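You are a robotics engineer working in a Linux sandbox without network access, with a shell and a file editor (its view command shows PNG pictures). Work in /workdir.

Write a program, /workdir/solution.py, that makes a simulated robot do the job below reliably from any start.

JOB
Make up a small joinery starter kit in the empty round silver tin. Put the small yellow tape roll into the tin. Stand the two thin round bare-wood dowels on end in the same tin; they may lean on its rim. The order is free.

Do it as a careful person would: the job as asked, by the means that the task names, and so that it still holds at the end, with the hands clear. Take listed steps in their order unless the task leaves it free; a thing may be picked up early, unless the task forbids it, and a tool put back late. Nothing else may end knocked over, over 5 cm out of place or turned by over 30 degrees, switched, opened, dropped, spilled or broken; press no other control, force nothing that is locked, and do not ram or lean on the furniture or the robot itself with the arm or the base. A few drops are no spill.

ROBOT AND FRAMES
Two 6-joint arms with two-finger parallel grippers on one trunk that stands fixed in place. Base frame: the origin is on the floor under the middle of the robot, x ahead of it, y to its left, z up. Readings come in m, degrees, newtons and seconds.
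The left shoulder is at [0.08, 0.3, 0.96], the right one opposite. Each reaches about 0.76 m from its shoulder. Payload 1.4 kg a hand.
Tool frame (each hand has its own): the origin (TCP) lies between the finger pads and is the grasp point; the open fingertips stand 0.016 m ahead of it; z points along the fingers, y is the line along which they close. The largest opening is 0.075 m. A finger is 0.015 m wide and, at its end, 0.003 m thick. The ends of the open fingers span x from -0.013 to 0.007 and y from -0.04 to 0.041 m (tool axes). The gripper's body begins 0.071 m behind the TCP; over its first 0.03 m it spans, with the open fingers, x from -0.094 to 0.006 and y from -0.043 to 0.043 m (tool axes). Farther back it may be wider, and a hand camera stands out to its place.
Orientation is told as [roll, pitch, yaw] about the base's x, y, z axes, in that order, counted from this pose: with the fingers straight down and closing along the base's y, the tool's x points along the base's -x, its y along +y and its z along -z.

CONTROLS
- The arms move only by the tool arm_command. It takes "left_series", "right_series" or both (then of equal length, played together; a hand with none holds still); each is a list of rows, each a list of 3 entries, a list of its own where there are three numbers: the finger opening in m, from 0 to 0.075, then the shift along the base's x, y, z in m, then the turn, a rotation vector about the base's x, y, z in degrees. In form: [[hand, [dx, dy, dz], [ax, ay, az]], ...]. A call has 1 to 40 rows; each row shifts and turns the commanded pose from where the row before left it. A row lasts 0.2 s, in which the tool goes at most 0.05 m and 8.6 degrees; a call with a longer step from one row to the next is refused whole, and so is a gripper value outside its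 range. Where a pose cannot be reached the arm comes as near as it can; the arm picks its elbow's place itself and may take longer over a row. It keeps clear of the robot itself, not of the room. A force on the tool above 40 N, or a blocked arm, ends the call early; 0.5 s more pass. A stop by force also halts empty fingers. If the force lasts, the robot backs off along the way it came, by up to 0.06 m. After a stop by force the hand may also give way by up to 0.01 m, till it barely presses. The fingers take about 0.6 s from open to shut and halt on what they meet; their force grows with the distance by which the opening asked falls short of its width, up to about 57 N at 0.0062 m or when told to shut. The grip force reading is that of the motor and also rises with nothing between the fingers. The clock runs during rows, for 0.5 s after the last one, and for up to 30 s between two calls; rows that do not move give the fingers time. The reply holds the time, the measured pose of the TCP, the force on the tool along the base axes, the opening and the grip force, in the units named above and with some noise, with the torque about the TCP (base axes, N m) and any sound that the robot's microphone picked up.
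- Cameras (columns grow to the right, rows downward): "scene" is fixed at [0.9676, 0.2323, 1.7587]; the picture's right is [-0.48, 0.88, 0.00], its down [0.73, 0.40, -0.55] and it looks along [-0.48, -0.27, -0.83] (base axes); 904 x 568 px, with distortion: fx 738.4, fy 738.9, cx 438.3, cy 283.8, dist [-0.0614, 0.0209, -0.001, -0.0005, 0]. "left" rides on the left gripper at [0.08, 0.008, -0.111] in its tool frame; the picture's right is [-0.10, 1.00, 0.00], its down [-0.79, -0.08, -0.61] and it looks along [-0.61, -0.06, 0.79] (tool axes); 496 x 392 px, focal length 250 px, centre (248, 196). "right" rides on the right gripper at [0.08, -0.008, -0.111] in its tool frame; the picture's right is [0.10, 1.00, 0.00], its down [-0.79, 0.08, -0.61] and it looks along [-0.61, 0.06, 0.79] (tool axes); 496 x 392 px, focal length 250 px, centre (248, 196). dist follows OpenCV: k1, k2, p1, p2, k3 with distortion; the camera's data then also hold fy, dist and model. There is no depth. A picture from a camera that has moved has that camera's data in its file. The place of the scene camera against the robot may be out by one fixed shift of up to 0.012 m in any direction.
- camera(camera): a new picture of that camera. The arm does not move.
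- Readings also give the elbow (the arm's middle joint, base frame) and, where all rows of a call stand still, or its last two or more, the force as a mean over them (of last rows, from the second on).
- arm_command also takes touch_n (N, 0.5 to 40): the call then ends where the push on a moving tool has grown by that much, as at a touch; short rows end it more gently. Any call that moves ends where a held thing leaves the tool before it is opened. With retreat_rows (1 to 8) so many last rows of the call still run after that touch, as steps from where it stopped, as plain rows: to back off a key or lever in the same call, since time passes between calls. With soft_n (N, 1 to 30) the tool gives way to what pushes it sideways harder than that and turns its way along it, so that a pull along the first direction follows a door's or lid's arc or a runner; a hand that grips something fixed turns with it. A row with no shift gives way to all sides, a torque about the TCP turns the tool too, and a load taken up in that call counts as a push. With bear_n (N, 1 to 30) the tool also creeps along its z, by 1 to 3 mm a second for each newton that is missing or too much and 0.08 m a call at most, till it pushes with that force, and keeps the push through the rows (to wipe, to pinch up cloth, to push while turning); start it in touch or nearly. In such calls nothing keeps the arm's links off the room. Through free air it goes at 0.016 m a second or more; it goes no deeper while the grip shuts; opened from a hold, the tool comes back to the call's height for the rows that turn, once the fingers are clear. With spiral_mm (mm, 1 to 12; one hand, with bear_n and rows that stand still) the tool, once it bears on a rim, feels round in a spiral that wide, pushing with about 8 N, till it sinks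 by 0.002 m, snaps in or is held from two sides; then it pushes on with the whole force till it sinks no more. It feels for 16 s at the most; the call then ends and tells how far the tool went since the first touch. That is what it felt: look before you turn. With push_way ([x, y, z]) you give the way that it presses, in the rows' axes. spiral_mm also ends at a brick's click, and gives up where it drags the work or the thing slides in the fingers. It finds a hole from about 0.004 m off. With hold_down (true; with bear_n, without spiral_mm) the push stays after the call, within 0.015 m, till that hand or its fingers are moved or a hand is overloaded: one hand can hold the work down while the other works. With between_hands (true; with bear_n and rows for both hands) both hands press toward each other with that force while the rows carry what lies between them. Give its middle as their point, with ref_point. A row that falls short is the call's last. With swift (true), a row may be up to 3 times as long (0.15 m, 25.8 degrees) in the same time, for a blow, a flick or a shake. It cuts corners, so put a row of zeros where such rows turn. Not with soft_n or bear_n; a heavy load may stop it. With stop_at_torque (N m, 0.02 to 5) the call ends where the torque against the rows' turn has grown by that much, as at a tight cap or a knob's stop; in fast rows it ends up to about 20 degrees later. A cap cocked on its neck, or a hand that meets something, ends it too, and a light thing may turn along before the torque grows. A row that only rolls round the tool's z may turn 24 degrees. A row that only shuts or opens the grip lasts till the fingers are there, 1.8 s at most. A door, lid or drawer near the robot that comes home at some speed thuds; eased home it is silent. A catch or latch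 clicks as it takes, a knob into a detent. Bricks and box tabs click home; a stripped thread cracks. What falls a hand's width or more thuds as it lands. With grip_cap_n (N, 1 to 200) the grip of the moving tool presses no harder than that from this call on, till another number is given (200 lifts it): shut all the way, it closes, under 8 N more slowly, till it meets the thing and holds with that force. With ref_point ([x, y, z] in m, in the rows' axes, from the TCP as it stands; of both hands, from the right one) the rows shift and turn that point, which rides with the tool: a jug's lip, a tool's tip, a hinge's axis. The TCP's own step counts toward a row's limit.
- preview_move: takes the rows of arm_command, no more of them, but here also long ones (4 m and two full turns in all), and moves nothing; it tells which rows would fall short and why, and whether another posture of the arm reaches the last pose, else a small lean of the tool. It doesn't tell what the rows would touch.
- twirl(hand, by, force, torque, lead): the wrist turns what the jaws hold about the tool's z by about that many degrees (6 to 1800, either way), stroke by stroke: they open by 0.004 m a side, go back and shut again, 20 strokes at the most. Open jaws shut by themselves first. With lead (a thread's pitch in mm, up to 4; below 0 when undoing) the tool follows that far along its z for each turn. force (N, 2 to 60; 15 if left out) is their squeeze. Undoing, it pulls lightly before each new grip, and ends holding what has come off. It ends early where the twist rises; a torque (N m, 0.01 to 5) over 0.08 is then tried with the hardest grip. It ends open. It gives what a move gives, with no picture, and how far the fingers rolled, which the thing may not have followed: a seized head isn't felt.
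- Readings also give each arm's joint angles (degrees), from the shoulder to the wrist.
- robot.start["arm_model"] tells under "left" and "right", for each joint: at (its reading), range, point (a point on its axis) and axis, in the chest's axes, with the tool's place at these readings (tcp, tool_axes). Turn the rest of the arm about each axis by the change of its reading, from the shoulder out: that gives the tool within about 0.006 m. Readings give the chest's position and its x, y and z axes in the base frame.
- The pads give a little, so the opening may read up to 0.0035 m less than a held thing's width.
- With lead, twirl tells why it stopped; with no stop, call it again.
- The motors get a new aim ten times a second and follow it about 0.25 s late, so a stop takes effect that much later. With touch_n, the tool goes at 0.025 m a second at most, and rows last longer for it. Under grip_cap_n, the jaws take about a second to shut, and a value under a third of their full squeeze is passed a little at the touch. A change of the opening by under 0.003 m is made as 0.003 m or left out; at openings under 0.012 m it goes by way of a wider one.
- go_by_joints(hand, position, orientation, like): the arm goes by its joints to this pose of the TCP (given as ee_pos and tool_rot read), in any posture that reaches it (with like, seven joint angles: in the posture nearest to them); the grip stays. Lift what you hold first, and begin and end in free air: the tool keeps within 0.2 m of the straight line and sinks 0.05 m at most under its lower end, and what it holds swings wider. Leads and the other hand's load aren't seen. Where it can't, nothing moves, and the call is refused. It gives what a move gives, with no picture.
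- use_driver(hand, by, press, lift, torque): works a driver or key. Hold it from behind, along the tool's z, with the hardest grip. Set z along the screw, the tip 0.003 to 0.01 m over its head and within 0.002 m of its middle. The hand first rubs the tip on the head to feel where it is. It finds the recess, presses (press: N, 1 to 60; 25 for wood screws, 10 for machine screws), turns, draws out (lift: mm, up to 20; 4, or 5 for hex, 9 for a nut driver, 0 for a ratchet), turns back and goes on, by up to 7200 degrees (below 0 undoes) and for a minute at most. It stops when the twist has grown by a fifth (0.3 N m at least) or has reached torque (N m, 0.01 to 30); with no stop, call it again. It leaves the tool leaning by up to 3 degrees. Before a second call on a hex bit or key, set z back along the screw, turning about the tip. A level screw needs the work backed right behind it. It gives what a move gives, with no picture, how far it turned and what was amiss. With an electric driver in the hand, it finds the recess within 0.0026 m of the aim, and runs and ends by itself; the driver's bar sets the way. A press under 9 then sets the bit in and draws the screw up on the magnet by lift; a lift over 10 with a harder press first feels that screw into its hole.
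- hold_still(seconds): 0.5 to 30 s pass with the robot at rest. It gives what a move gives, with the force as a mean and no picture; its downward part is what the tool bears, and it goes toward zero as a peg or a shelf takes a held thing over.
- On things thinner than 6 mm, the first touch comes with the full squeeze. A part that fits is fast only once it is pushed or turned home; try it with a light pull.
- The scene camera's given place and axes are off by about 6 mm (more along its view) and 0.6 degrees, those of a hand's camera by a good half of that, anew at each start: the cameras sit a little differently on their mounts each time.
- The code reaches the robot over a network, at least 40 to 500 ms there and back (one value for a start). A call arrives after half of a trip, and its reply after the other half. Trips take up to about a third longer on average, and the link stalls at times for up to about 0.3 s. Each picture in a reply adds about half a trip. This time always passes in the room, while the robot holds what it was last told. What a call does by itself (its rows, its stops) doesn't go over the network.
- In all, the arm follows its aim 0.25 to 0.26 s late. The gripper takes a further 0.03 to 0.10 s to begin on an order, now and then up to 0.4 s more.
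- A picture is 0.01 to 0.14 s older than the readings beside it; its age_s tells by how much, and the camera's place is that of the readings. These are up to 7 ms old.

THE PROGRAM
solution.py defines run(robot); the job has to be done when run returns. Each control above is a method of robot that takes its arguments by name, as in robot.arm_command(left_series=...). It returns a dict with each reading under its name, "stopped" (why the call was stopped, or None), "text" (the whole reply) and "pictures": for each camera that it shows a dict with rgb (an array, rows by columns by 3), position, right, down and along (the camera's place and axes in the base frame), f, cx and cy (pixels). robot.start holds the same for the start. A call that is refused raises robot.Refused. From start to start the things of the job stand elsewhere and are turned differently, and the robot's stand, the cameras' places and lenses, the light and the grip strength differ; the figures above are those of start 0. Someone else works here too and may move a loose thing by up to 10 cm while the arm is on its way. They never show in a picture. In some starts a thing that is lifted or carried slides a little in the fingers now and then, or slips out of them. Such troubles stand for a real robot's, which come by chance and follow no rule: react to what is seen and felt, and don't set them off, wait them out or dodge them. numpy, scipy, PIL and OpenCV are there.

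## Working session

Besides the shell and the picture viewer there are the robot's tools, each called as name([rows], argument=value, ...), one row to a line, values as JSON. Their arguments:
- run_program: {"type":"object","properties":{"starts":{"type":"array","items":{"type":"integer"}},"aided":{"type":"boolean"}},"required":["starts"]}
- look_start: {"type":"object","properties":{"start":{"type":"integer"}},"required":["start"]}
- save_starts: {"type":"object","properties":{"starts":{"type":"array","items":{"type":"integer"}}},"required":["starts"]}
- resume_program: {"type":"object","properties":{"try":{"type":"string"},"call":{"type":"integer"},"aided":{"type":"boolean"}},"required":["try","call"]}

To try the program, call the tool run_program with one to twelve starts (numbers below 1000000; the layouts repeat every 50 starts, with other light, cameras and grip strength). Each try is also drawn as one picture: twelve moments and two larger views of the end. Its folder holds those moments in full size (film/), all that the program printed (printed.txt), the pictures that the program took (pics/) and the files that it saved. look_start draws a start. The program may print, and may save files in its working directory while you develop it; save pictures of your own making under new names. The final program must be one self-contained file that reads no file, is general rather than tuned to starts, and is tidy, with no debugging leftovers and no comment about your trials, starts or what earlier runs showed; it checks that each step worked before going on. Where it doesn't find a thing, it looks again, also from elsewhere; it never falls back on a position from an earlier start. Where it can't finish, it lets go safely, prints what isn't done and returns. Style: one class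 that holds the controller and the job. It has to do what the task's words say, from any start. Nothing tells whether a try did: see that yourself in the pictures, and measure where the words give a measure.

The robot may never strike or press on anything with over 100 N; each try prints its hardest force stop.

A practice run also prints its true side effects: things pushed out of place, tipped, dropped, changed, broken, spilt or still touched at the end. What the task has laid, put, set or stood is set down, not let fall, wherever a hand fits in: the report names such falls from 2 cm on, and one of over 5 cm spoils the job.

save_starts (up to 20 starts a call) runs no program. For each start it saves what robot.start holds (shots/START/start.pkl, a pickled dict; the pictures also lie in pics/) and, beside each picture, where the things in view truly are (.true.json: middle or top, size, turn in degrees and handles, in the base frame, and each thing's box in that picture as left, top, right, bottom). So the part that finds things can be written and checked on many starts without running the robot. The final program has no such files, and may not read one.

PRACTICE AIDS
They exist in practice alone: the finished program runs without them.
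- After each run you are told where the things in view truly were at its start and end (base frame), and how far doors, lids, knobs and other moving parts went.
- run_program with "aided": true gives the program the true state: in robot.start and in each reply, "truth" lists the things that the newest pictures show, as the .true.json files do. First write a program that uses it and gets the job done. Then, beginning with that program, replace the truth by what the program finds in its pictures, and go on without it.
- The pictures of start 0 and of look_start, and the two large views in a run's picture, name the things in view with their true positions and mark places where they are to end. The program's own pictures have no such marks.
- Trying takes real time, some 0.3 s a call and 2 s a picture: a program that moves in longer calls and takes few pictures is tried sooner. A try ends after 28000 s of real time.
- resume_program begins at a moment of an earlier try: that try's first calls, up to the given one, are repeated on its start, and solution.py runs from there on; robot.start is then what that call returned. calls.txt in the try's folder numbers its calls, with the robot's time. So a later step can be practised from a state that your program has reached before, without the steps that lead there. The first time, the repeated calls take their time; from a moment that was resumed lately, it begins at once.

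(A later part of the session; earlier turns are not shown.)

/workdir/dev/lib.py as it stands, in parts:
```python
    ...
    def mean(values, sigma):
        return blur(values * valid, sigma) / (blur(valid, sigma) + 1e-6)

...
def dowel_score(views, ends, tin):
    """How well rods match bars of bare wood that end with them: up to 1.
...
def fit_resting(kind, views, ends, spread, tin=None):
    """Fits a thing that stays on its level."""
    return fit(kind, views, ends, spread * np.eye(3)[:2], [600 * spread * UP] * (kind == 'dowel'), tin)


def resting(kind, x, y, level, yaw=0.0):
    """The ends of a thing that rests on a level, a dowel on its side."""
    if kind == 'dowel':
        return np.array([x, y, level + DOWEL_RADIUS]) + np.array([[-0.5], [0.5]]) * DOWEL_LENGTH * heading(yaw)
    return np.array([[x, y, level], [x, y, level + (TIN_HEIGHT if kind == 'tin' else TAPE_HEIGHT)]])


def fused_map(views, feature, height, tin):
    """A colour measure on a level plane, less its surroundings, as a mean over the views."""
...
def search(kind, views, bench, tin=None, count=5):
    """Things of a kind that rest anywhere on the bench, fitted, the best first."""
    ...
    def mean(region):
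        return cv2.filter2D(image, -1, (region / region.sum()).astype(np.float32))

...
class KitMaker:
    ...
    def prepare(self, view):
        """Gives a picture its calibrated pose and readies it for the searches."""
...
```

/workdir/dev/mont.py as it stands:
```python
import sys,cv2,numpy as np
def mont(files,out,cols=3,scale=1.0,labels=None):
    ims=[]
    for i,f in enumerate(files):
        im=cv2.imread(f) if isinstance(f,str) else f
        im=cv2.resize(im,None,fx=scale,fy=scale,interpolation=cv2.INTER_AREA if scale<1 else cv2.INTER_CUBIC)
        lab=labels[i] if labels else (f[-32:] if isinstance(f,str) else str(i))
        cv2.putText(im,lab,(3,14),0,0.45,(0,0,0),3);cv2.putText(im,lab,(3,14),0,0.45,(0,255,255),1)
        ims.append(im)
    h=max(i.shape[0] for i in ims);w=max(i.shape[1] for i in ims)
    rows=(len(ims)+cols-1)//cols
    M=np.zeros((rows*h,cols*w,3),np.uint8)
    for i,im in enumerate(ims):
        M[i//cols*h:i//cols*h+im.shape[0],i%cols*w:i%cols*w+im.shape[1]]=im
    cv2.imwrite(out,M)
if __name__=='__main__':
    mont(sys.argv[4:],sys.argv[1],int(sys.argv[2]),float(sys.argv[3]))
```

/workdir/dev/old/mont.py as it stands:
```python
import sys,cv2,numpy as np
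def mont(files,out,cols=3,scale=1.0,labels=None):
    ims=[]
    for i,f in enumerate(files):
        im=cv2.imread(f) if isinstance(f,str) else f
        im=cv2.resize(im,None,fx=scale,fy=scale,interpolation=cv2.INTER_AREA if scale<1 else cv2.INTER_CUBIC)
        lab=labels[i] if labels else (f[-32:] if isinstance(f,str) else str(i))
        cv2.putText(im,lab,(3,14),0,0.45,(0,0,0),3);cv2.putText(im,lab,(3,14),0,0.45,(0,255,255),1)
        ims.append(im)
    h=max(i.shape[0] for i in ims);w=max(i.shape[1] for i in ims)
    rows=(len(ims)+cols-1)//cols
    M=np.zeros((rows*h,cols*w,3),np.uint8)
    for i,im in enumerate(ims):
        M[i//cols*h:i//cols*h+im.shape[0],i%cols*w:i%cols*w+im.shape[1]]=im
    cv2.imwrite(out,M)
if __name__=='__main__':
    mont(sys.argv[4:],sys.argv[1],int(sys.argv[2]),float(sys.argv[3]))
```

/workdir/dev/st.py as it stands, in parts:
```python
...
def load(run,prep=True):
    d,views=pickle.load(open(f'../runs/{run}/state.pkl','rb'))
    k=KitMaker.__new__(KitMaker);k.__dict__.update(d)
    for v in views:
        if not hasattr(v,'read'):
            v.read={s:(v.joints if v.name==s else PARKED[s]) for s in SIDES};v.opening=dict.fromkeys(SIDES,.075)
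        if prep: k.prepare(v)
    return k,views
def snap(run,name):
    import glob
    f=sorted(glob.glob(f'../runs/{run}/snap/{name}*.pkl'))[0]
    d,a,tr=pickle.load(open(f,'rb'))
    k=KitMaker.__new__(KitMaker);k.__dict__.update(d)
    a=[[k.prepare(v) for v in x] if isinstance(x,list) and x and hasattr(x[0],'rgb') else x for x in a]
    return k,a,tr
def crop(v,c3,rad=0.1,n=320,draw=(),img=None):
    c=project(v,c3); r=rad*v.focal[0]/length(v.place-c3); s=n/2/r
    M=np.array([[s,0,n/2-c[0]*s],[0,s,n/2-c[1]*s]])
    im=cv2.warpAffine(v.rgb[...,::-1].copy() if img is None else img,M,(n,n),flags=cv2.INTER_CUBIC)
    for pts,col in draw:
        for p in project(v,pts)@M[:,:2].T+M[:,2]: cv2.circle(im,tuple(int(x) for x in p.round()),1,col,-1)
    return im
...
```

```bash
cd /workdir/dev; cat odd.sh; for r in ../runs/024_*; do echo "== $r"; grep "^< plan\|^< take\|^< survey\|^!\|^> shift_tin\|^< is_down\|^< lower.*False\|^< hover.*False" $r/trace.txt | cut -c1-210; done
```

```text
#!/bin/bash
# anomalies of runs
for d in ../runs/$1*; do echo "== $d"; grep -E "^!|False|Traceback|Error|^> lay_down.*R\(|^> shift_tin|^< survey" $d/trace.txt | grep -v "find_tin.*True" | awk '/^< survey/{last=$0;next}{print}END{print last}' | sed 's/R(cost=/R(/g; s/the commanded pose.*//' | cut -c1-${2:-200}; done
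== ../runs/024_start103
< survey #79 tin [0.704,-0.127,0.888] tape ['[0.566,-0.226,0.888]'] in None lying ['[0.619,0.184,0.893]', '[0.687,0.002,0.893]'] standing [] cpu 5
> shift_tin #79 [0.595,-0.108,0.888]
< survey #109 tin [0.597,-0.107,0.888] tape ['[0.567,-0.225,0.888]'] in None lying ['[0.621,0.183,0.893]', '[0.688,0.003,0.893]'] standing [] cpu 5
< plan #109 R(cost=3.77,way=straight,side=right,pose=R(cost=1.114,key=[-1,41])) cpu 0.8
< take #121 True cpu 0.3
< is_down #140 True cpu 0.1
< survey #173 tin [0.597,-0.107,0.888] tape [] in [3.4, -4.1, 4.0] lying ['[0.621,0.183,0.893]', '[0.688,0.003,0.893]'] standing [] cpu 7
> shift_tin #173 [0.704,-0.127,0.888]
< survey #216 tin [0.703,-0.125,0.888] tape [] in [2.6, -0.8, 4.0] lying ['[0.62,0.184,0.893]', '[0.688,0.004,0.893]'] standing [] cpu 8
< plan #216 R(cost=12.67,way=aside,side=left,pose=R(cost=0.774,key=[180,24,0.115]),spot=R(cost=1.126)) cpu 1.9
< plan #216 R(cost=4.041,way=straight,side=right,pose=R(cost=2.78,key=[180,40,0.126])) cpu 1.0
< take #228 True cpu 0.3
! #229 stopped in row 20 (right hand): the held thing left the tool; the commanded pose is now the measured one {'stopped in row 20 (right hand)': 'the held thing left the tool; the commanded pose is now the me
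< hover #229 False cpu 0.2
< survey #258 tin [0.703,-0.124,0.888] tape [] in [3.1, -2.6, 4.0] lying ['[0.62,0.184,0.893]', '[0.55,-0.095,0.893]'] standing [] cpu 7
< plan #258 R(cost=12.9,way=aside,side=left,pose=R(cost=0.7727,key=[180,24,0.115]),spot=R(cost=1.084)) cpu 2.2
< plan #258 R(cost=2.724,way=straight,side=right,pose=R(cost=1.107,key=[180,32,0.126])) cpu 0.7
< take #270 True cpu 0.3
< is_down #288 True cpu 0.5
< survey #323 tin [0.703,-0.124,0.888] tape [] in [3.9, -1.6, 4.0] lying ['[0.62,0.184,0.893]'] standing [([21.3, -9.0, 5.2], 38)] cpu 8
< plan #323 R(cost=13.16,way=aside,side=left,pose=R(cost=0.7725,key=[180,24,0.115]),spot=R(cost=1.211)) cpu 2.2
< take #335 True cpu 0.2
< survey #369 tin [0.703,-0.125,0.888] tape [] in [4.3, -1.1, 4.0] lying ['[0.586,0.286,0.893]'] standing [([11.0, -0.8, 4.7], 33)] cpu 8
< plan #369 R(cost=2.914,way=straight,side=left,pose=R(cost=1.436,key=[0,0,0.115])) cpu 1.0
< take #384 True cpu 0.2
< is_down #402 True cpu 0.6
< survey #438 tin [0.698,-0.12,0.888] tape [] in [6.8, -3.9, 4.0] lying [] standing [([15.2, -0.0, 4.0], 35), ([-31.6, 20.4, 6.0], 36)] cpu 8
== ../runs/024_start104
< survey #79 tin [0.443,0.027,0.885] tape ['[0.447,-0.257,0.885]'] in None lying ['[0.599,0.06,0.89]', '[0.588,0.274,0.89]'] standing [] cpu 5
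< plan #79 R(cost=2.717,way=straight,side=right,pose=R(cost=0,key=[-1,22])) cpu 0.8
< take #90 True cpu 0.3
< is_down #106 True cpu 0.1
< survey #139 tin [0.442,0.025,0.885] tape [] in [3.6, -1.1, 4.0] lying ['[0.588,0.275,0.89]', '[0.598,0.059,0.89]'] standing [] cpu 7
< plan #139 R(cost=1.596,way=straight,side=left,pose=R(cost=1.14,key=[180,32,0.115])) cpu 0.6
< plan #139 R(cost=2.458,way=straight,side=right,pose=R(cost=2.09,key=[180,40,0.115])) cpu 0.5
< take #150 True cpu 0.2
< is_down #166 True cpu 0.5
< survey #198 tin [0.442,0.027,0.885] tape [] in [5.2, -1.6, 4.0] lying ['[0.598,0.06,0.89]'] standing [([12.2, 3.4, 8.7], 36)] cpu 8
< plan #198 R(cost=3.7,way=straight,side=right,pose=R(cost=2.131,key=[180,40,0.115])) cpu 0.9
< take #210 True cpu 0.3
< is_down #228 True cpu 0.5
< survey #260 tin [0.441,0.026,0.885] tape [] in [8.1, -1.9, 4.0] lying [] standing [([-34.5, 16.1, 6.4], 20), ([12.8, 0.0, 5.0], 34)] cpu 9
== ../runs/024_start125
< survey #119 tin [0.664,-0.069,0.891] tape ['[0.598,-0.252,0.891]'] in None lying ['[0.724,0.266,0.896]', '[0.563,0.112,0.896]'] standing [] cpu 16
> shift_tin #119 [0.588,-0.115,0.891]
< survey #152 tin [0.594,-0.11,0.891] tape ['[0.598,-0.252,0.891]'] in None lying ['[0.725,0.266,0.896]', '[0.563,0.112,0.896]'] standing [] cpu 5
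< plan #152 R(cost=3.92,way=straight,side=right,pose=R(cost=0.4448,key=[-1,32])) cpu 0.7
< take #163 True cpu 0.3
< is_down #181 True cpu 0.1
< survey #216 tin [0.593,-0.111,0.891] tape [] in [1.7, 2.8, 4.0] lying ['[0.724,0.267,0.896]', '[0.564,0.111,0.896]'] standing [] cpu 7
> shift_tin #216 [0.663,-0.069,0.891]
< survey #256 tin [0.664,-0.068,0.891] tape [] in [1.4, 5.3, 4.0] lying ['[0.725,0.267,0.896]', '[0.563,0.113,0.896]'] standing [] cpu 8
< plan #256 R(cost=6.88,way=rake,side=left,pose=R(cost=3.941,stroke=[-0.11,0.007,-0.0])) cpu 1.5
< plan #256 R(cost=2.768,way=straight,side=left,pose=R(cost=2.462,key=[0,0,0.115])) cpu 0.6
< take #268 True cpu 0.3
< is_down #285 True cpu 0.6
< survey #322 tin [0.663,-0.068,0.891] tape [] in [2.2, 4.7, 4.0] lying ['[0.725,0.266,0.896]'] standing [([-11.5, -6.3, 3.1], 35)] cpu 8
< plan #322 R(cost=7.542,way=rake,side=left,pose=R(cost=3.952,stroke=[-0.11,0.008,-0.0])) cpu 1.8
< survey #360 tin [0.663,-0.068,0.891] tape [] in [2.8, 4.2, 4.0] lying ['[0.7,0.268,0.896]'] standing [([-10.5, -9.9, 6.6], 37)] cpu 8
< plan #360 R(cost=6.051,way=rake,side=left,pose=R(cost=2.84,stroke=[-0.11,0.007,-0.0])) cpu 1.8
< survey #397 tin [0.664,-0.068,0.891] tape [] in [1.9, 1.0, 4.0] lying ['[0.611,0.275,0.896]'] standing [([-14.9, -10.0, 8.1], 39)] cpu 8
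< plan #397 R(cost=3.932,way=straight,side=left,pose=R(cost=2.147,key=[0,8,0.115])) cpu 1.0
< take #408 True cpu 0.3
< lower #422 False cpu 0.0
< is_down #444 True cpu 0.5
< survey #475 tin [0.661,-0.069,0.891] tape [] in [3.4, 5.1, 4.0] lying ['[0.508,0.44,0.896]'] standing [([-34.9, -10.7, 3.7], 29)] cpu 8
< plan #475 R(cost=1.271,way=straight,side=left,pose=R(cost=0.9538,key=[0,0,0.115])) cpu 1.0
< take #479 False cpu 0.2
< survey #507 tin [0.66,-0.069,0.891] tape [] in [4.0, 6.0, 4.0] lying [] standing [([-33.1, -11.0, 3.1], 29), ([-12.6, -5.0, 4.8], 35)] cpu 8
== ../runs/024_start50
< survey #80 tin [0.716,-0.062,0.881] tape ['[0.717,-0.215,0.881]'] in None lying ['[0.598,0.096,0.886]', '[0.583,0.243,0.886]'] standing [] cpu 5
> shift_tin #80 [0.59,-0.158,0.881]
< survey #115 tin [0.598,-0.152,0.881] tape ['[0.718,-0.215,0.881]'] in None lying ['[0.583,0.244,0.886]', '[0.599,0.097,0.886]'] standing [] cpu 5
< plan #115 R(cost=6.819,way=straight,side=right,pose=R(cost=4.773,key=[-1,49])) cpu 0.2
< take #128 True cpu 0.6
< is_down #150 True cpu 0.1
< survey #183 tin [0.599,-0.153,0.881] tape [] in [6.5, 6.1, 4.0] lying ['[0.599,0.097,0.886]', '[0.585,0.245,0.886]'] standing [] cpu 7
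> shift_tin #183 [0.715,-0.062,0.881]
< survey #226 tin [0.73,-0.057,0.881] tape [] in [1.0, -4.8, 4.0] lying ['[0.585,0.243,0.886]', '[0.598,0.096,0.886]'] standing [] cpu 8
> shift_tin #226 [0.715,-0.062,0.881]
< survey #271 tin [0.722,-0.056,0.881] tape [] in [9.6, 5.3, 4.0] lying ['[0.585,0.245,0.886]', '[0.598,0.097,0.886]'] standing [] cpu 7
< plan #271 R(cost=6.655,way=straight,side=left,pose=R(cost=4.477,key=[0,24,0.126])) cpu 1.2
< plan #271 R(cost=15.47,way=aside,side=left,pose=R(cost=0.6398,key=[180,32,0.115]),spot=R(cost=1.805)) cpu 3.6
< take #280 False cpu 0.3
< survey #309 tin [0.721,-0.055,0.881] tape [] in [9.4, 6.8, 4.0] lying ['[0.598,0.097,0.886]', '[0.597,0.169,0.886]'] standing [] cpu 7
< plan #309 R(cost=11.49,way=aside,side=left,pose=R(cost=0.6398,key=[180,32,0.115]),spot=R(cost=1.084)) cpu 2.5
< plan #309 R(cost=11.81,way=aside,side=left,pose=R(cost=0.6398,key=[180,32,0.115]),spot=R(cost=1.146)) cpu 2.1
< take #322 True cpu 0.2
< survey #359 tin [0.722,-0.055,0.881] tape [] in [9.6, 5.9, 4.0] lying ['[0.597,0.17,0.886]', '[0.582,0.347,0.886]'] standing [] cpu 7
< plan #359 R(cost=13.24,way=aside,side=left,pose=R(cost=0.6398,key=[180,32,0.115]),spot=R(cost=1.186)) cpu 1.9
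< plan #359 R(cost=1.772,way=straight,side=left,pose=R(cost=1.368,key=[0,-8,0.115])) cpu 0.7
< take #373 True cpu 0.2
< is_down #394 True cpu 0.5
< survey #428 tin [0.722,-0.055,0.881] tape [] in [10.1, 4.6, 4.0] lying ['[0.597,0.169,0.886]'] standing [([-21.0, -32.3, 5.6], 36)] cpu 8
< plan #428 R(cost=12.27,way=aside,side=left,pose=R(cost=0.6398,key=[180,32,0.115]),spot=R(cost=1.101)) cpu 2.1
< take #440 True cpu 0.3
< survey #476 tin [0.722,-0.055,0.881] tape [] in [10.6, 3.0, 4.0] lying ['[0.574,0.299,0.886]'] standing [([-11.8, -16.8, 3.3], 30)] cpu 8
< plan #476 R(cost=1.991,way=straight,side=left,pose=R(cost=1.202,key=[0,0,0.115])) cpu 1.0
< take #490 True cpu 0.3
< lower #505 False cpu 0.0
< lower #527 False cpu 0.0
< is_down #552 True cpu 0.5
< survey #585 tin [0.721,-0.049,0.881] tape [] in [9.5, 5.5, 4.0] lying [] standing [([-31.6, -2.8, 4.0], 29), ([-32.6, -7.2, 5.3], 35)] cpu 8
== ../runs/024_start60
< survey #80 tin [0.508,-0.18,0.884] tape ['[0.591,-0.298,0.884]'] in None lying ['[0.487,0.201,0.889]', '[0.589,0.115,0.889]'] standing [] cpu 6
< plan #80 R(cost=2.45,way=straight,side=right,pose=R(cost=0.3086,key=[-1,32])) cpu 0.6
< take #92 True cpu 0.3
< is_down #110 True cpu 0.1
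< survey #142 tin [0.507,-0.18,0.884] tape [] in [1.9, 0.3, 4.0] lying ['[0.486,0.199,0.889]', '[0.588,0.113,0.889]'] standing [] cpu 7
< plan #142 R(cost=0.9714,way=straight,side=left,pose=R(cost=0.5684,key=[0,16,0.115])) cpu 0.6
< plan #142 R(cost=2.972,way=straight,side=right,pose=R(cost=2.574,key=[180,40,0.126])) cpu 0.5
< take #154 True cpu 0.2
< is_down #170 True cpu 0.5
< survey #202 tin [0.508,-0.18,0.884] tape [] in [0.2, 2.1, 4.0] lying ['[0.589,0.115,0.889]'] standing [([-12.8, 10.3, 4.5], 36)] cpu 8
< plan #202 R(cost=4.595,way=straight,side=right,pose=R(cost=2.662,key=[180,40,0.126])) cpu 2.0
< take #210 False cpu 0.6
< survey #237 tin [0.508,-0.18,0.884] tape [] in [-0.3, 1.2, 4.0] lying ['[0.619,0.158,0.889]'] standing [([-12.7, 9.5, 7.3], 36)] cpu 8
< plan #237 R(cost=5.714,way=rake,side=left,pose=R(cost=1.276,stroke=[-0.099,0.048,-0.0])) cpu 2.0
< survey #273 tin [0.508,-0.18,0.884] tape [] in [0.2, 0.8, 4.0] lying ['[0.532,0.199,0.889]'] standing [([-11.8, 9.9, 5.6], 36)] cpu 8
< plan #273 R(cost=3.488,way=straight,side=left,pose=R(cost=1.055,key=[0,0,0.115])) cpu 1.1
< take #285 True cpu 0.3
< is_down #302 True cpu 0.5
< survey #337 tin [0.507,-0.181,0.884] tape [] in [-0.3, 0.6, 4.0] lying [] standing [([-13.0, 10.0, 9.5], 37), ([-29.5, -21.8, 0.9], 8)] cpu 8
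== ../runs/024_start75
< survey #91 tin [0.662,-0.074,0.881] tape ['[0.596,-0.258,0.881]'] in None lying ['[0.726,0.262,0.886]', '[0.561,0.109,0.886]'] standing [] cpu 5
> shift_tin #91 [0.582,-0.115,0.881]
< survey #124 tin [0.586,-0.109,0.881] tape ['[0.597,-0.258,0.881]'] in None lying ['[0.725,0.262,0.886]', '[0.561,0.107,0.886]'] standing [] cpu 5
< plan #124 R(cost=3.958,way=straight,side=right,pose=R(cost=1.114,key=[-1,41])) cpu 0.7
< take #136 True cpu 0.3
< is_down #152 True cpu 0.1
< survey #184 tin [0.585,-0.109,0.881] tape [] in [-1.5, -5.1, 4.0] lying ['[0.725,0.261,0.886]', '[0.561,0.107,0.886]'] standing [] cpu 7
> shift_tin #184 [0.662,-0.075,0.881]
< survey #225 tin [0.666,-0.073,0.881] tape [] in [-0.7, -3.5, 4.0] lying ['[0.725,0.264,0.886]', '[0.561,0.107,0.886]'] standing [] cpu 8
< plan #225 R(cost=7.211,way=rake,side=left,pose=R(cost=3.961,stroke=[-0.11,0.008,-0.0])) cpu 1.6
< plan #225 R(cost=2.735,way=straight,side=left,pose=R(cost=2.444,key=[0,0,0.115])) cpu 0.6
< take #234 False cpu 0.3
< survey #260 tin [0.666,-0.074,0.881] tape [] in [-0.6, -5.0, 4.0] lying ['[0.726,0.262,0.886]', '[0.624,0.144,0.886]'] standing [] cpu 7
< plan #260 R(cost=8.89,way=rake,side=left,pose=R(cost=3.974,stroke=[-0.08,0.005,-0.0])) cpu 1.3
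< plan #260 R(cost=2.819,way=straight,side=left,pose=R(cost=2.529,key=[0,-16,0.115])) cpu 0.5
< lower #269 False cpu 0.0
< take #270 False cpu 0.3
< survey #295 tin [0.666,-0.073,0.881] tape [] in [-0.7, -4.9, 4.0] lying ['[0.726,0.263,0.886]', '[0.625,0.144,0.886]'] standing [] cpu 7
< plan #295 R(cost=8.94,way=rake,side=left,pose=R(cost=3.983,stroke=[-0.08,0.005,-0.0])) cpu 1.3
< plan #295 R(cost=4.144,way=straight,side=left,pose=R(cost=3.84,key=[0,8,0.126])) cpu 1.0
< take #309 True cpu 0.3
< is_down #326 True cpu 0.6
< survey #361 tin [0.666,-0.074,0.881] tape [] in [0.0, -3.8, 4.0] lying ['[0.726,0.261,0.886]'] standing [([5.6, 7.6, 5.7], 33)] cpu 8
< plan #361 R(cost=8.175,way=rake,side=left,pose=R(cost=3.973,stroke=[-0.11,0.007,-0.0])) cpu 1.8
< survey #396 tin [0.667,-0.074,0.881] tape [] in [-0.6, -4.6, 4.0] lying ['[0.703,0.263,0.886]'] standing [([4.6, 7.7, 6.8], 33)] cpu 8
< plan #396 R(cost=6.138,way=rake,side=left,pose=R(cost=3.263,stroke=[-0.11,0.009,-0.0])) cpu 1.8
< survey #436 tin [0.667,-0.073,0.881] tape [] in [-0.5, -3.9, 4.0] lying ['[0.609,0.271,0.886]'] standing [([9.4, 1.8, 5.3], 32)] cpu 8
< plan #436 R(cost=3.293,way=straight,side=left,pose=R(cost=2.147,key=[0,8,0.115])) cpu 0.9
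< take #450 True cpu 0.2
< is_down #466 True cpu 0.5
< survey #504 tin [0.667,-0.073,0.881] tape [] in [-1.3, -2.5, 4.0] lying [] standing [([6.9, 0.5, 6.8], 30), ([-11.3, 36.8, 5.3], 32)] cpu 8
```

```bash
cd /workdir/dev; p(){ awk -v a=$2 -v b=$3 '{ if (match($0,/#[0-9]+/)) n=substr($0,RSTART+1,RLENGTH-1)+0; if (n>=a && n<=b) print }' ../runs/$1/trace.txt | grep -v "hover\|find_tin\|resting tin" | cut -c1-${4:-150}; }; echo A; p 024_start75 260 270; echo B; p 024_start125 412 424; echo C; p 024_start125 455 480 | grep -v "^  #"; echo D; p 024_start50 494 506; p 024_start50 516 528
```

```text
A
  #260 pic scene tape[0.671,-0.078,0.893] t0 tin[0.675,-0.074,0.918] t0 dowel[0.735,0.261,0.885] t0 dowel[0.633,0.144,0.885] t156
    search_inside  [('[0.666,-0.079,0.895]', 0.65)]
    search_standing  []
< look_into_tin #260 [] cpu 2.7
< survey #260 tin [0.666,-0.074,0.881] tape [] in [-0.6, -5.0, 4.0] lying ['[0.726,0.262,0.886]', '[0.624,0.144,0.886]'] standing [] cpu 7
> tin_goal #260 
< tin_goal #260 None cpu 0.0
> plan #260 dowel [[0.721,0.192,0.886],[0.73,0.332,0.886]]
< plan #260 R(cost=8.89,way=rake,side=left,pose=R(cost=3.974,stroke=[-0.08,0.005,-0.0])) cpu 1.3
> plan #260 dowel [[0.64,0.075,0.886],[0.608,0.212,0.886]]
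< plan #260 R(cost=2.819,way=straight,side=left,pose=R(cost=2.529,key=[0,-16,0.115])) cpu 0.5
> take #260 left dowel [[0.64,0.075,0.886],[0.608,0.212,0.886]] R(cost=2.529,key=[0,-16,0.115])
  #261 t723 l 3 [0.1775, 0.5465, 1.0465] F [0.6, 1.7, 1.4] op 0.0301 0.0  
  #262 t729 l 28 [0.6211, 0.1897, 1.0044] F [-7.7, 0.5, -2.5] op 0.0301 0.0  
  #263 pic left tape[0.671,-0.078,0.893] t0 tin[0.675,-0.074,0.918] t0 dowel[0.735,0.261,0.885] t0 dowel[0.633,0.144,0.885] t156
  #264 pic scene tape[0.671,-0.078,0.893] t0 tin[0.675,-0.074,0.918] t0 dowel[0.735,0.261,0.885] t0 dowel[0.633,0.144,0.885] t156
    fit_resting dowel [('[0.625,0.143,0.886]', 0.69)]
  #265 t732 l 9 [0.625, 0.1895, 0.9414] F [4.1, 0.0, 0.9] op 0.0301 0.1  
  #266 t733 l 3 [0.6225, 0.189, 0.9311] F [-0.6, 0.0, -1.4] op 0.0301 0.0  
  settled [0.6, -0.2, -6.9] [ 0.3  0.6 -0.2]
  #267 pic left tape[0.671,-0.078,0.893] t0 tin[0.675,-0.074,0.918] t0 dowel[0.735,0.261,0.885] t0 dowel[0.633,0.144,0.885] t156
  #268 pic scene tape[0.671,-0.078,0.893] t0 tin[0.675,-0.074,0.918] t0 dowel[0.735,0.261,0.885] t0 dowel[0.633,0.144,0.885] t156
    fit_resting dowel [('[0.626,0.146,0.886]', 1.0)]
> lower #268 left R(cost=2.529,key=[0,-16,0.115]) [0.03]
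  #269 t734 l 2 [0.6255, 0.1913, 0.9532] F [-5.2, 0.4, -1.6] op 0.0301 0.1  
  settled [2.0, -0.5, 14.5] [-0.1 -1.6 -0. ]
< lower #269 False cpu 0.0
  #270 t736 l 7 [0.6245, 0.1919, 1.0003] F [12.7, -1.1, 3.3] op 0.0301 0.0  
< take #270 False cpu 0.3
> survey #270 
B
  #412 t1174 r 40 [0.548, -0.1777, 1.1333] F [3.9, 0.9, 0.8] op 0.0248 0.0  
  #413 t1175 r 4 [0.5479, -0.1757, 1.137] F [2.4, 0.5, 1.5] op 0.0248 0.0  
  #414 pic right tape[0.67,-0.071,0.893] t0 tin[0.67,-0.074,0.918] t0 dowel[0.669,-0.093,1.047] t92 dowel[0.691,-0.054,0.944] t64
  #415 pic scene tape[0.67,-0.071,0.893] t0 tin[0.67,-0.074,0.918] t0 dowel[0.669,-0.093,1.047] t92 dowel[0.691,-0.054,0.944] t64
> find_in_hand #415 left
    fit dowel [('[0.662,-0.085,1.056]', 0.83)]
    fit dowel [('[0.662,-0.086,1.056]', 0.83)]
    search_gripped  [('[0.662,-0.085,1.056]', 0.83)]
< find_in_hand #415 True cpu 0.6
> set_in #415 left R(cost=2.043)
> lower #415 left R(cost=2.043) [0.095,0.075,0.06,0.045,0.03,0.012]
  #416 t1178 l 5 [0.6526, -0.0881, 1.1246] F [7.0, -4.6, 1.2] op 0.0083 59.9  
  settled [1.5, -0.3, -4.0] [0.2 0.  0.1]
  #417 t1180 l 5 [0.6509, -0.0882, 1.1032] F [10.2, -7.3, 1.6] op 0.0083 59.9  
  settled [0.0, -0.1, -5.3] [ 0.4  0.4 -0.2]
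  #418 t1181 l 3 [0.6503, -0.0872, 1.0923] F [6.3, -4.1, 1.2] op 0.0083 60.2  
  settled [-0.4, 1.0, -1.2] [0.3 0.3 0.2]
  #419 t1182 l 3 [0.6426, -0.0912, 1.0743] F [3.6, -1.4, 0.2] op 0.0083 59.9  
  settled [-0.7, 0.4, -4.3] [ 0.2  0.4 -0. ]
  #420 t1183 l 3 [0.6358, -0.0949, 1.0599] F [7.8, -3.8, 0.1] op 0.0083 59.4  
  settled [-0.1, 0.1, -3.7] [ 0.3  0.3 -0. ]
  #421 t1185 l 3 [0.6354, -0.0949, 1.051] F [1.9, -1.1, 3.4] op 0.0083 60.1  
  settled [-0.0, -0.0, 5.3] [-0.2 -0.5  0.1]
  #422 t1186 l 5 [0.6352, -0.0955, 1.0498] F [0.0, 0.1, 2.1] op 0.0085 59.7  
< lower #422 False cpu 0.0
  #423 t1187 l 3 [0.6349, -0.0954, 1.0595] F [-0.8, -0.7, -3.7] op 0.0085 60.2  
  #424 t1189 l 6 [0.6504, -0.0876, 1.0937] F [-7.8, 3.3, -1.1] op 0.0085 59.9  
C
    search tape [('[0.664,-0.073,0.9]', 0.44)]
    search dowel [('[0.508,0.44,0.896]', 0.61)]
> look_into_tin #466 
    search_inside  [('[0.664,-0.064,0.904]', 0.41)]
    search_standing  [('[0.653,-0.101,0.956]', 0.74), ('[0.679,-0.048,0.954]', 0.6)]
< look_into_tin #475 [R(score=0.7352),R(score=0.5987)] cpu 3.7
< survey #475 tin [0.661,-0.069,0.891] tape [] in [3.4, 5.1, 4.0] lying ['[0.508,0.44,0.896]'] standing [([-34.9, -10.7, 3.7], 29)] cpu 8
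> tin_goal #475 
< tin_goal #475 None cpu 0.0
> plan #475 dowel [[0.505,0.37,0.896],[0.511,0.51,0.896]]
< plan #475 R(cost=1.271,way=straight,side=left,pose=R(cost=0.9538,key=[0,0,0.115])) cpu 1.0
> take #475 left dowel [[0.505,0.37,0.896],[0.511,0.51,0.896]] R(cost=0.9538,key=[0,0,0.115])
    fit_resting dowel [('[0.498,0.454,0.896]', 0.11)]
    fit_resting dowel [('[0.494,0.438,0.896]', 0.11)]
< take #479 False cpu 0.2
> survey #479 
D
  #494 t1322 r 6 [0.5704, -0.1709, 1.1045] F [-6.8, -2.7, -4.0] op 0.0248 0.0  
  #495 pic right tape[0.723,-0.054,0.893] t0 tin[0.716,-0.058,0.918] t0 dowel[0.687,-0.066,1.045] t94 dowel[0.688,-0.044,0.944] t87
  #496 t1331 r 40 [0.5624, -0.1573, 1.1009] F [-1.0, -0.2, 1.1] op 0.0248 0.0  
  #497 t1332 r 4 [0.5645, -0.156, 1.102] F [3.8, -0.1, 2.8] op 0.0248 0.1  
  #498 pic right tape[0.723,-0.054,0.893] t0 tin[0.716,-0.058,0.918] t0 dowel[0.687,-0.066,1.045] t94 dowel[0.688,-0.044,0.944] t87
  #499 pic scene tape[0.723,-0.054,0.893] t0 tin[0.716,-0.058,0.918] t0 dowel[0.687,-0.066,1.045] t94 dowel[0.688,-0.044,0.944] t87
> find_in_hand #499 left
    fit dowel [('[0.693,-0.063,1.045]', 0.79)]
    fit dowel [('[0.689,-0.066,1.048]', 0.82)]
    search_gripped  [('[0.69,-0.065,1.046]', 0.82)]
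< find_in_hand #499 True cpu 0.6
> set_in #499 left R(cost=1.196)
> lower #499 left R(cost=1.196) [0.095,0.075,0.06,0.045,0.03,0.012]
  settled [0.6, -0.8, -4.3] [0.3 0.7 0.1]
  #500 t1334 l 3 [0.6827, -0.0602, 1.0735] F [-9.2, 5.0, -0.7] op 0.0085 56.4  
  settled [-0.9, 0.0, 0.4] [-0.5 -0.1 -0.2]
  #501 t1336 l 3 [0.6856, -0.061, 1.0551] F [-8.4, 5.6, -0.6] op 0.0085 57.4  
  settled [-0.8, 1.1, -3.6] [0.3 0.4 0.1]
  #502 t1337 l 3 [0.684, -0.0645, 1.0461] F [-4.4, 4.3, 0.4] op 0.0085 57.1  
  settled [-0.0, 1.1, 1.9] [-0.4 -0.   0.1]
  #503 t1338 l 3 [0.6781, -0.0703, 1.0267] F [-8.9, 6.5, 1.1] op 0.0085 57.5  
  #504 t1339 l 2 [0.6805, -0.0683, 1.0271] F [-3.2, 0.9, 0.6] op 0.0085 56.5  
  settled [-1.0, 0.9, -2.6] [ 0.   0.2 -0.1]
  #505 t1340 l 3 [0.6842, -0.0711, 1.024] F [-7.8, 4.6, 1.5] op 0.0087 56.8  
  settled [-1.0, 0.3, 12.0] [-0.8 -1.3 -0.2]
< lower #505 False cpu 0.0
  #506 t1341 l 2 [0.6808, -0.067, 1.0261] F [6.9, -4.7, 0.3] op 0.0087 56.8  
  #516 pic right tin[0.716,-0.054,0.918] t0 dowel[0.687,-0.061,1.048] t94 dowel[0.691,-0.035,0.943] t83
  #517 pic scene tin[0.716,-0.054,0.918] t0 dowel[0.687,-0.061,1.048] t94 dowel[0.691,-0.035,0.943] t83
> find_in_hand #517 left
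    fit dowel [('[0.692,-0.062,1.049]', 0.85)]
    fit dowel [('[0.692,-0.062,1.049]', 0.85)]
    search_gripped  [('[0.692,-0.061,1.049]', 0.85)]
< find_in_hand #517 True cpu 0.7
> set_in #517 left R(cost=1.219)
> lower #517 left R(cost=1.219) [0.095,0.075,0.06,0.045,0.03,0.012]
  #518 t1376 l 2 [0.6804, -0.0542, 1.0915] F [-3.8, 1.8, -0.7] op 0.0087 57.1  
  settled [0.2, -0.6, -0.3] [-0.1 -0.  -0.1]
  #519 t1378 l 4 [0.6835, -0.0538, 1.0733] F [-12.3, 7.3, -2.9] op 0.0087 56.4  
  settled [-0.6, 2.2, 0.5] [ 0.3 -0.  -0. ]
  #520 t1379 l 3 [0.6857, -0.0581, 1.0567] F [-6.9, 4.6, -0.3] op 0.0087 57.3  
  settled [-1.4, -0.2, -1.8] [ 0.   0.1 -0.2]
  #521 t1380 l 3 [0.6855, -0.0589, 1.0477] F [-4.4, 2.0, -0.4] op 0.0087 57.6  
  #522 t1381 l 2 [0.6847, -0.0615, 1.0405] F [-2.5, 1.1, 0.5] op 0.0087 56.7  
  settled [0.2, -0.1, -3.6] [0.  0.4 0.1]
  #523 t1382 l 3 [0.6795, -0.0669, 1.025] F [-6.6, 4.7, 1.8] op 0.0087 56.8  
  #524 t1383 l 2 [0.6811, -0.0642, 1.0248] F [-4.7, 2.1, 0.3] op 0.0087 56.9  
  settled [-1.0, 0.8, -4.7] [-0.   0.6 -0. ]
  #525 t1384 l 3 [0.6846, -0.0663, 1.0218] F [-8.6, 4.3, 1.0] op 0.0087 56.6  
  #526 t1386 l 3 [0.6854, -0.0662, 1.021] F [-1.8, 0.8, 1.2] op 0.0087 57.1  
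  settled [-0.4, 1.0, 9.2] [-0.7 -1.1 -0. ]
  #527 t1387 l 6 [0.6877, -0.0681, 1.0197] F [-3.5, 1.5, 1.9] op 0.0087 56.8  
< lower #527 False cpu 0.0
  #528 t1388 l 3 [0.6814, -0.0629, 1.0235] F [13.0, -8.6, 0.1] op 0.0087 56.6  
```

```bash
cd /workdir/dev; grep "search\|^< survey" ../runs/024_start125/trace.txt | cut -c1-200 | head -40; grep -h "search dowel" ../runs/024*/trace.txt ../runs/015*/trace.txt | grep -o "0\.[0-9]*)" | sort | uniq -c | awk '{printf "%s:%s ",$2,$1}'; ls ../runs/024_start125/pics | head -3
```

```text
    search tin [('[0.664,-0.069,0.928]', 0.81)]
    search tape [('[0.598,-0.252,0.9]', 0.63)]
    search dowel [('[0.724,0.266,0.896]', 0.97)]
    search_inside  [('[0.649,-0.075,0.904]', 0.02)]
    search_standing  []
    search tape [('[0.598,-0.252,0.9]', 0.57)]
    search dowel [('[0.724,0.266,0.896]', 0.97), ('[0.563,0.112,0.896]', 0.7)]
< survey #119 tin [0.664,-0.069,0.891] tape ['[0.598,-0.252,0.891]'] in None lying ['[0.724,0.266,0.896]', '[0.563,0.112,0.896]'] standing [] cpu 16
    search tin [('[0.594,-0.11,0.928]', 0.77)]
    search tape [('[0.598,-0.252,0.9]', 0.6)]
    search dowel [('[0.725,0.266,0.896]', 0.98), ('[0.563,0.112,0.896]', 0.74)]
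< survey #152 tin [0.594,-0.11,0.891] tape ['[0.598,-0.252,0.891]'] in None lying ['[0.725,0.266,0.896]', '[0.563,0.112,0.896]'] standing [] cpu 5
    search tape [('[0.595,-0.102,0.9]', 0.53)]
    search dowel [('[0.724,0.267,0.896]', 0.95), ('[0.564,0.111,0.896]', 0.71)]
    search_inside  [('[0.595,-0.108,0.904]', 0.61)]
    search_standing  []
< survey #216 tin [0.593,-0.111,0.891] tape [] in [1.7, 2.8, 4.0] lying ['[0.724,0.267,0.896]', '[0.564,0.111,0.896]'] standing [] cpu 7
    search tin [('[0.664,-0.068,0.928]', 0.75)]
    search tape [('[0.668,-0.07,0.9]', 0.55)]
    search dowel [('[0.725,0.267,0.896]', 0.98), ('[0.563,0.113,0.896]', 0.74)]
    search_inside  [('[0.665,-0.062,0.904]', 0.62)]
    search_standing  []
< survey #256 tin [0.664,-0.068,0.891] tape [] in [1.4, 5.3, 4.0] lying ['[0.725,0.267,0.896]', '[0.563,0.113,0.896]'] standing [] cpu 8
    search_gripped  [('[0.679,-0.045,1.059]', 0.84)]
    search_gripped  [('[0.68,-0.046,0.959]', 0.82)]
    search tape [('[0.669,-0.059,0.9]', 0.42)]
    search dowel [('[0.725,0.266,0.896]', 0.95)]
    search_inside  [('[0.665,-0.063,0.904]', 0.41)]
    search_standing  [('[0.682,-0.049,0.951]', 0.64)]
< survey #322 tin [0.663,-0.068,0.891] tape [] in [2.2, 4.7, 4.0] lying ['[0.725,0.266,0.896]'] standing [([-11.5, -6.3, 3.1], 35)] cpu 8
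    search tape [('[0.665,-0.074,0.9]', 0.42)]
    search dowel [('[0.7,0.268,0.896]', 0.97)]
    search_inside  [('[0.666,-0.064,0.904]', 0.44)]
    search_standing  [('[0.683,-0.049,0.953]', 0.74)]
< survey #360 tin [0.663,-0.068,0.891] tape [] in [2.8, 4.2, 4.0] lying ['[0.7,0.268,0.896]'] standing [([-10.5, -9.9, 6.6], 37)] cpu 8
    search tape [('[0.67,-0.06,0.9]', 0.23)]
    search dowel [('[0.611,0.275,0.896]', 0.93)]
    search_inside  [('[0.666,-0.067,0.904]', 0.47)]
    search_standing  [('[0.681,-0.049,0.953]', 0.64)]
< survey #397 tin [0.664,-0.068,0.891] tape [] in [1.9, 1.0, 4.0] lying ['[0.611,0.275,0.896]'] standing [([-14.9, -10.0, 8.1], 39)] cpu 8
0.48):1 0.49):2 0.5):2 0.57):1 0.59):1 0.61):1 0.65):2 0.67):1 0.68):1 0.69):3 0.7):3 0.71):1 0.72):3 0.74):2 0.75):2 0.78):1 0.82):1 0.83):3 0.84):3 0.85):1 0.86):4 0.87):2 0.88):6 0.89):3 0.9):3 0.91):7 0.92):8 0.93):7 0.94):6 0.95):12 0.96):13 0.97):15 0.98):8 000_left.json
000_left.png
000_right.json
```

View /workdir/runs/024_start125/film.png

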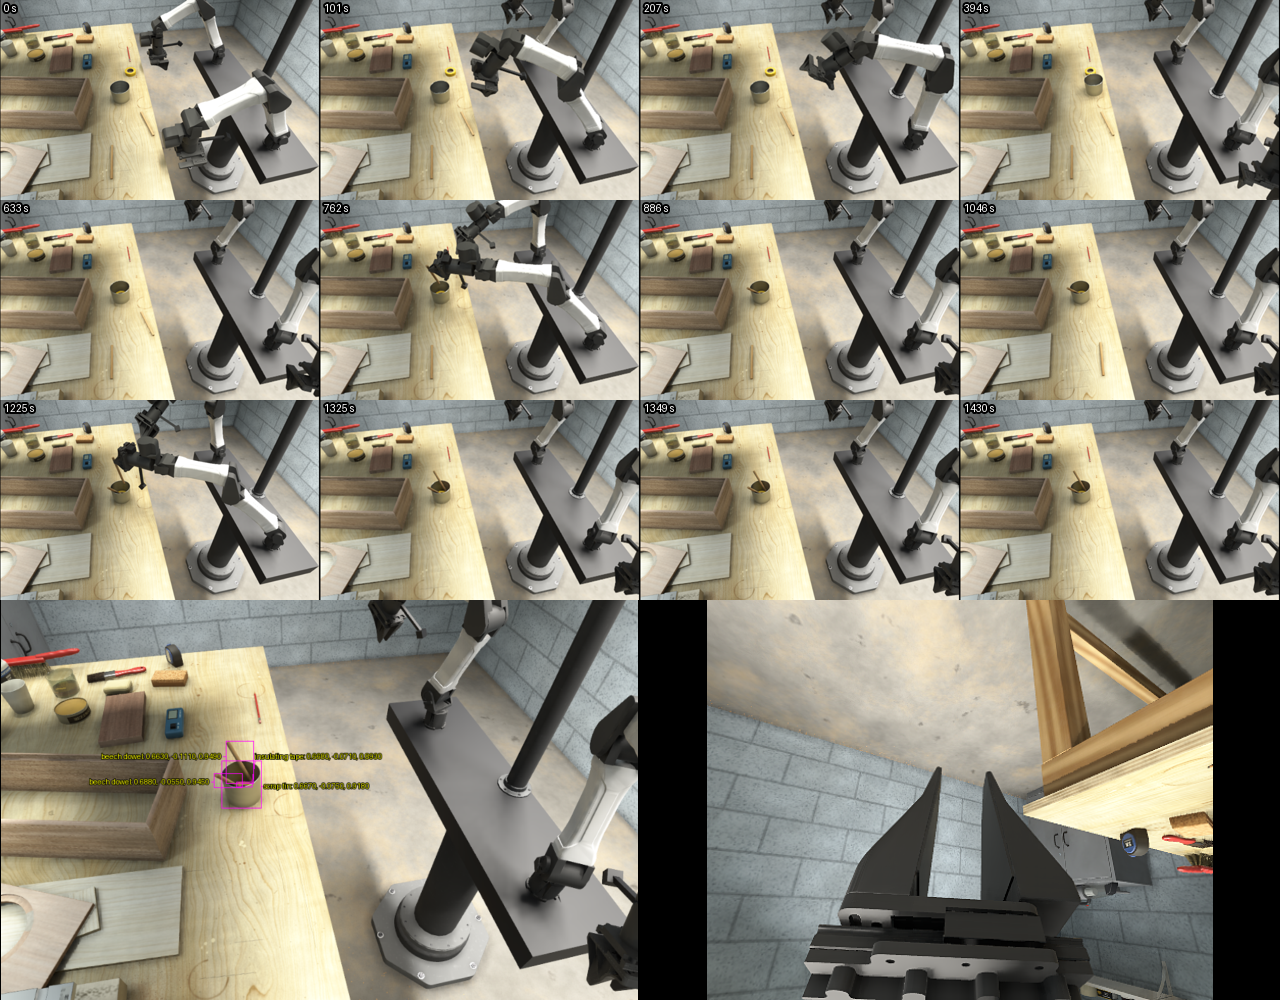

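```bash
cd /workdir/dev; cat > t42.py <<'E'
from st import *
k,a,tr=snap('024_start125','152_plan')
A=pickle.load(open('../runs/024_start125/views.pkl','rb'))
print([(n,v.name) for n,v in A[:20]])
views=[k.prepare(v) for n,v in A[:7]]
tin=np.array([0.664,-0.069,0.891])
for c in (5,10,20):
    t=time.time();print(c,[(o.ends.mean(0).round(3).tolist(),round(float(o.score),2)) for o in search('dowel',views,k.bench,tin,c)],time.time()-t)
e=resting('dowel',.563,.112,k.bench,-77.)
f=fit_resting('dowel',views,e,.003,tin);print(f.score,[round(float(dowel_score([v],f.ends[None],tin)[0]),2) for v in views])
im=fused_map(views,'wood',k.bench+.005,tin)
cv2.imwrite('m1.png',cv2.resize(np.clip(128+im*500,0,255).astype(np.uint8),None,fx=2,fy=2))
mont([crop(v,e.mean(0),n=200) for v in views],'m2.png',7,1)
a,b=cv2.imread('m1.png'),cv2.imread('m2.png');w=max(a.shape[1],b.shape[1])
cv2.imwrite('m.png',np.vstack([np.pad(x,((0,0),(0,w-x.shape[1]),(0,0))) for x in (a,b)]))
E
OMP_NUM_THREADS=1 python3 t42.py
```

```text
[(77, 'scene'), (79, 'left'), (81, 'left'), (83, 'left'), (87, 'right'), (89, 'right'), (91, 'right'), (95, 'right'), (98, 'right'), (101, 'right'), (103, 'scene'), (104, 'scene'), (106, 'left'), (108, 'left'), (110, 'left'), (114, 'right'), (116, 'right'), (118, 'right'), (123, 'right'), (123, 'scene')]
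5 [([0.724, 0.266, 0.896], 0.97)] 1.9072175025939941
10 [([0.724, 0.266, 0.896], 0.97)] 2.612736701965332
20 [([0.724, 0.266, 0.896], 0.97)] 4.05863618850708
0.6559470457410571 [0.67, 0.0, 0.75, 0.98, 0.29, 0.75, 0.61]
```

View /workdir/dev/m.png

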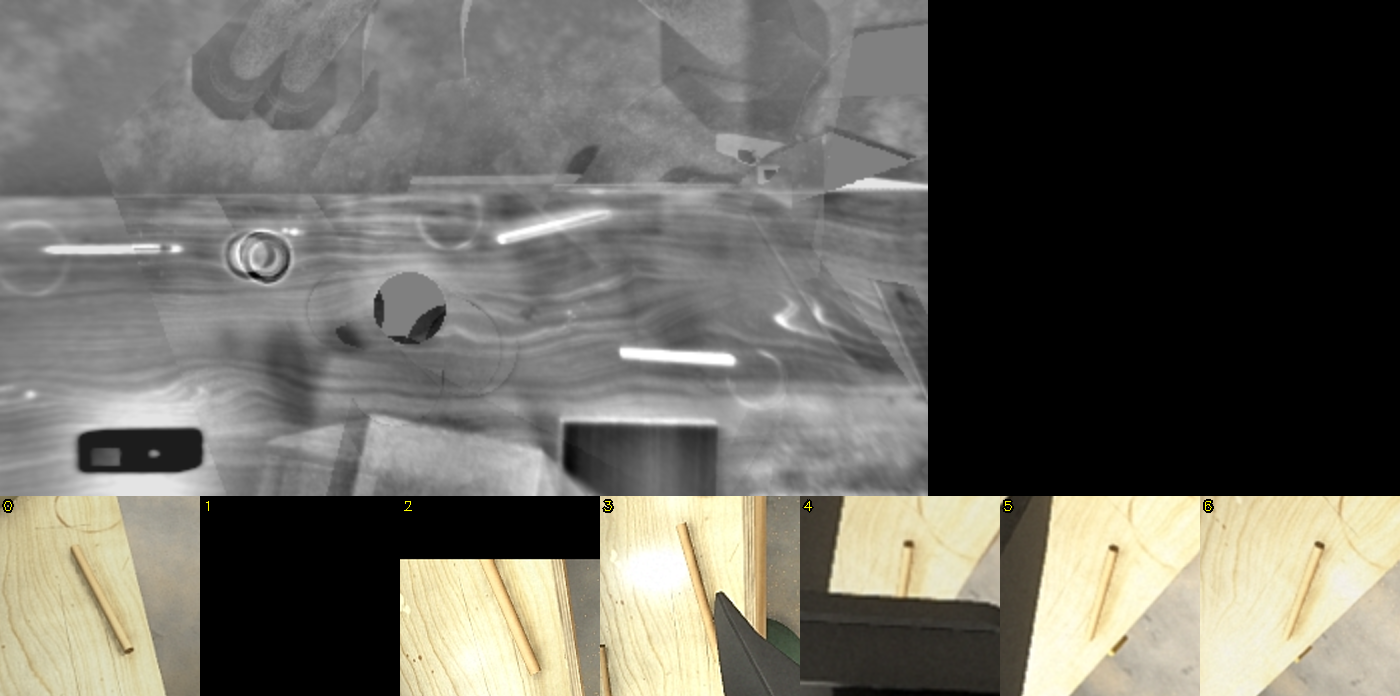

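```bash
cd /workdir/dev; cat > t43.py <<'E'
from st import *
import lib
k,a,tr=snap('024_start125','152_plan')
A=pickle.load(open('../runs/024_start125/views.pkl','rb'))
views=[k.prepare(v) for n,v in A[:7]]
tin=np.array([0.664,-0.069,0.891])
o=lib.fit_resting
def spy(kind,views,ends,s,tin):
    r=o(kind,views,ends,s,tin);print(ends.round(3).tolist(),'%.2f'%dowel_score(views,ends[None],tin)[0],r.ends.round(3).tolist(),'%.2f'%r.score);return r
lib.fit_resting=spy
search('dowel',views,k.bench,tin,6)
e=resting('dowel',.563,.112,k.bench,-77.)
f=spy('dowel',views,e,.003,tin)
E
OMP_NUM_THREADS=1 python3 t43.py
```

```text
[[0.719, 0.2, 0.896], [0.731, 0.34, 0.896]] 0.92 [[0.719, 0.196, 0.896], [0.729, 0.336, 0.896]] 0.97
[[0.59, -0.528, 0.896], [0.59, -0.388, 0.896]] 0.17 [[0.595, -0.533, 0.896], [0.595, -0.393, 0.896]] 0.35
[[0.581, 0.03, 0.896], [0.544, 0.165, 0.896]] 0.25 [[0.583, 0.03, 0.896], [0.549, 0.166, 0.896]] 0.44
[[0.504, 0.478, 0.896], [0.516, 0.617, 0.896]] 0.13 [[0.512, 0.489, 0.896], [0.516, 0.629, 0.896]] 0.24
[[0.796, 0.178, 0.896], [0.809, 0.317, 0.896]] 0.24 [[0.807, 0.173, 0.896], [0.807, 0.313, 0.896]] 0.34
[[0.525, -0.118, 0.896], [0.525, 0.022, 0.896]] 0.24 [[0.526, -0.117, 0.896], [0.528, 0.023, 0.896]] 0.26
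[[0.547, 0.18, 0.896], [0.579, 0.044, 0.896]] 0.54 [[0.545, 0.18, 0.896], [0.579, 0.044, 0.896]] 0.66
```

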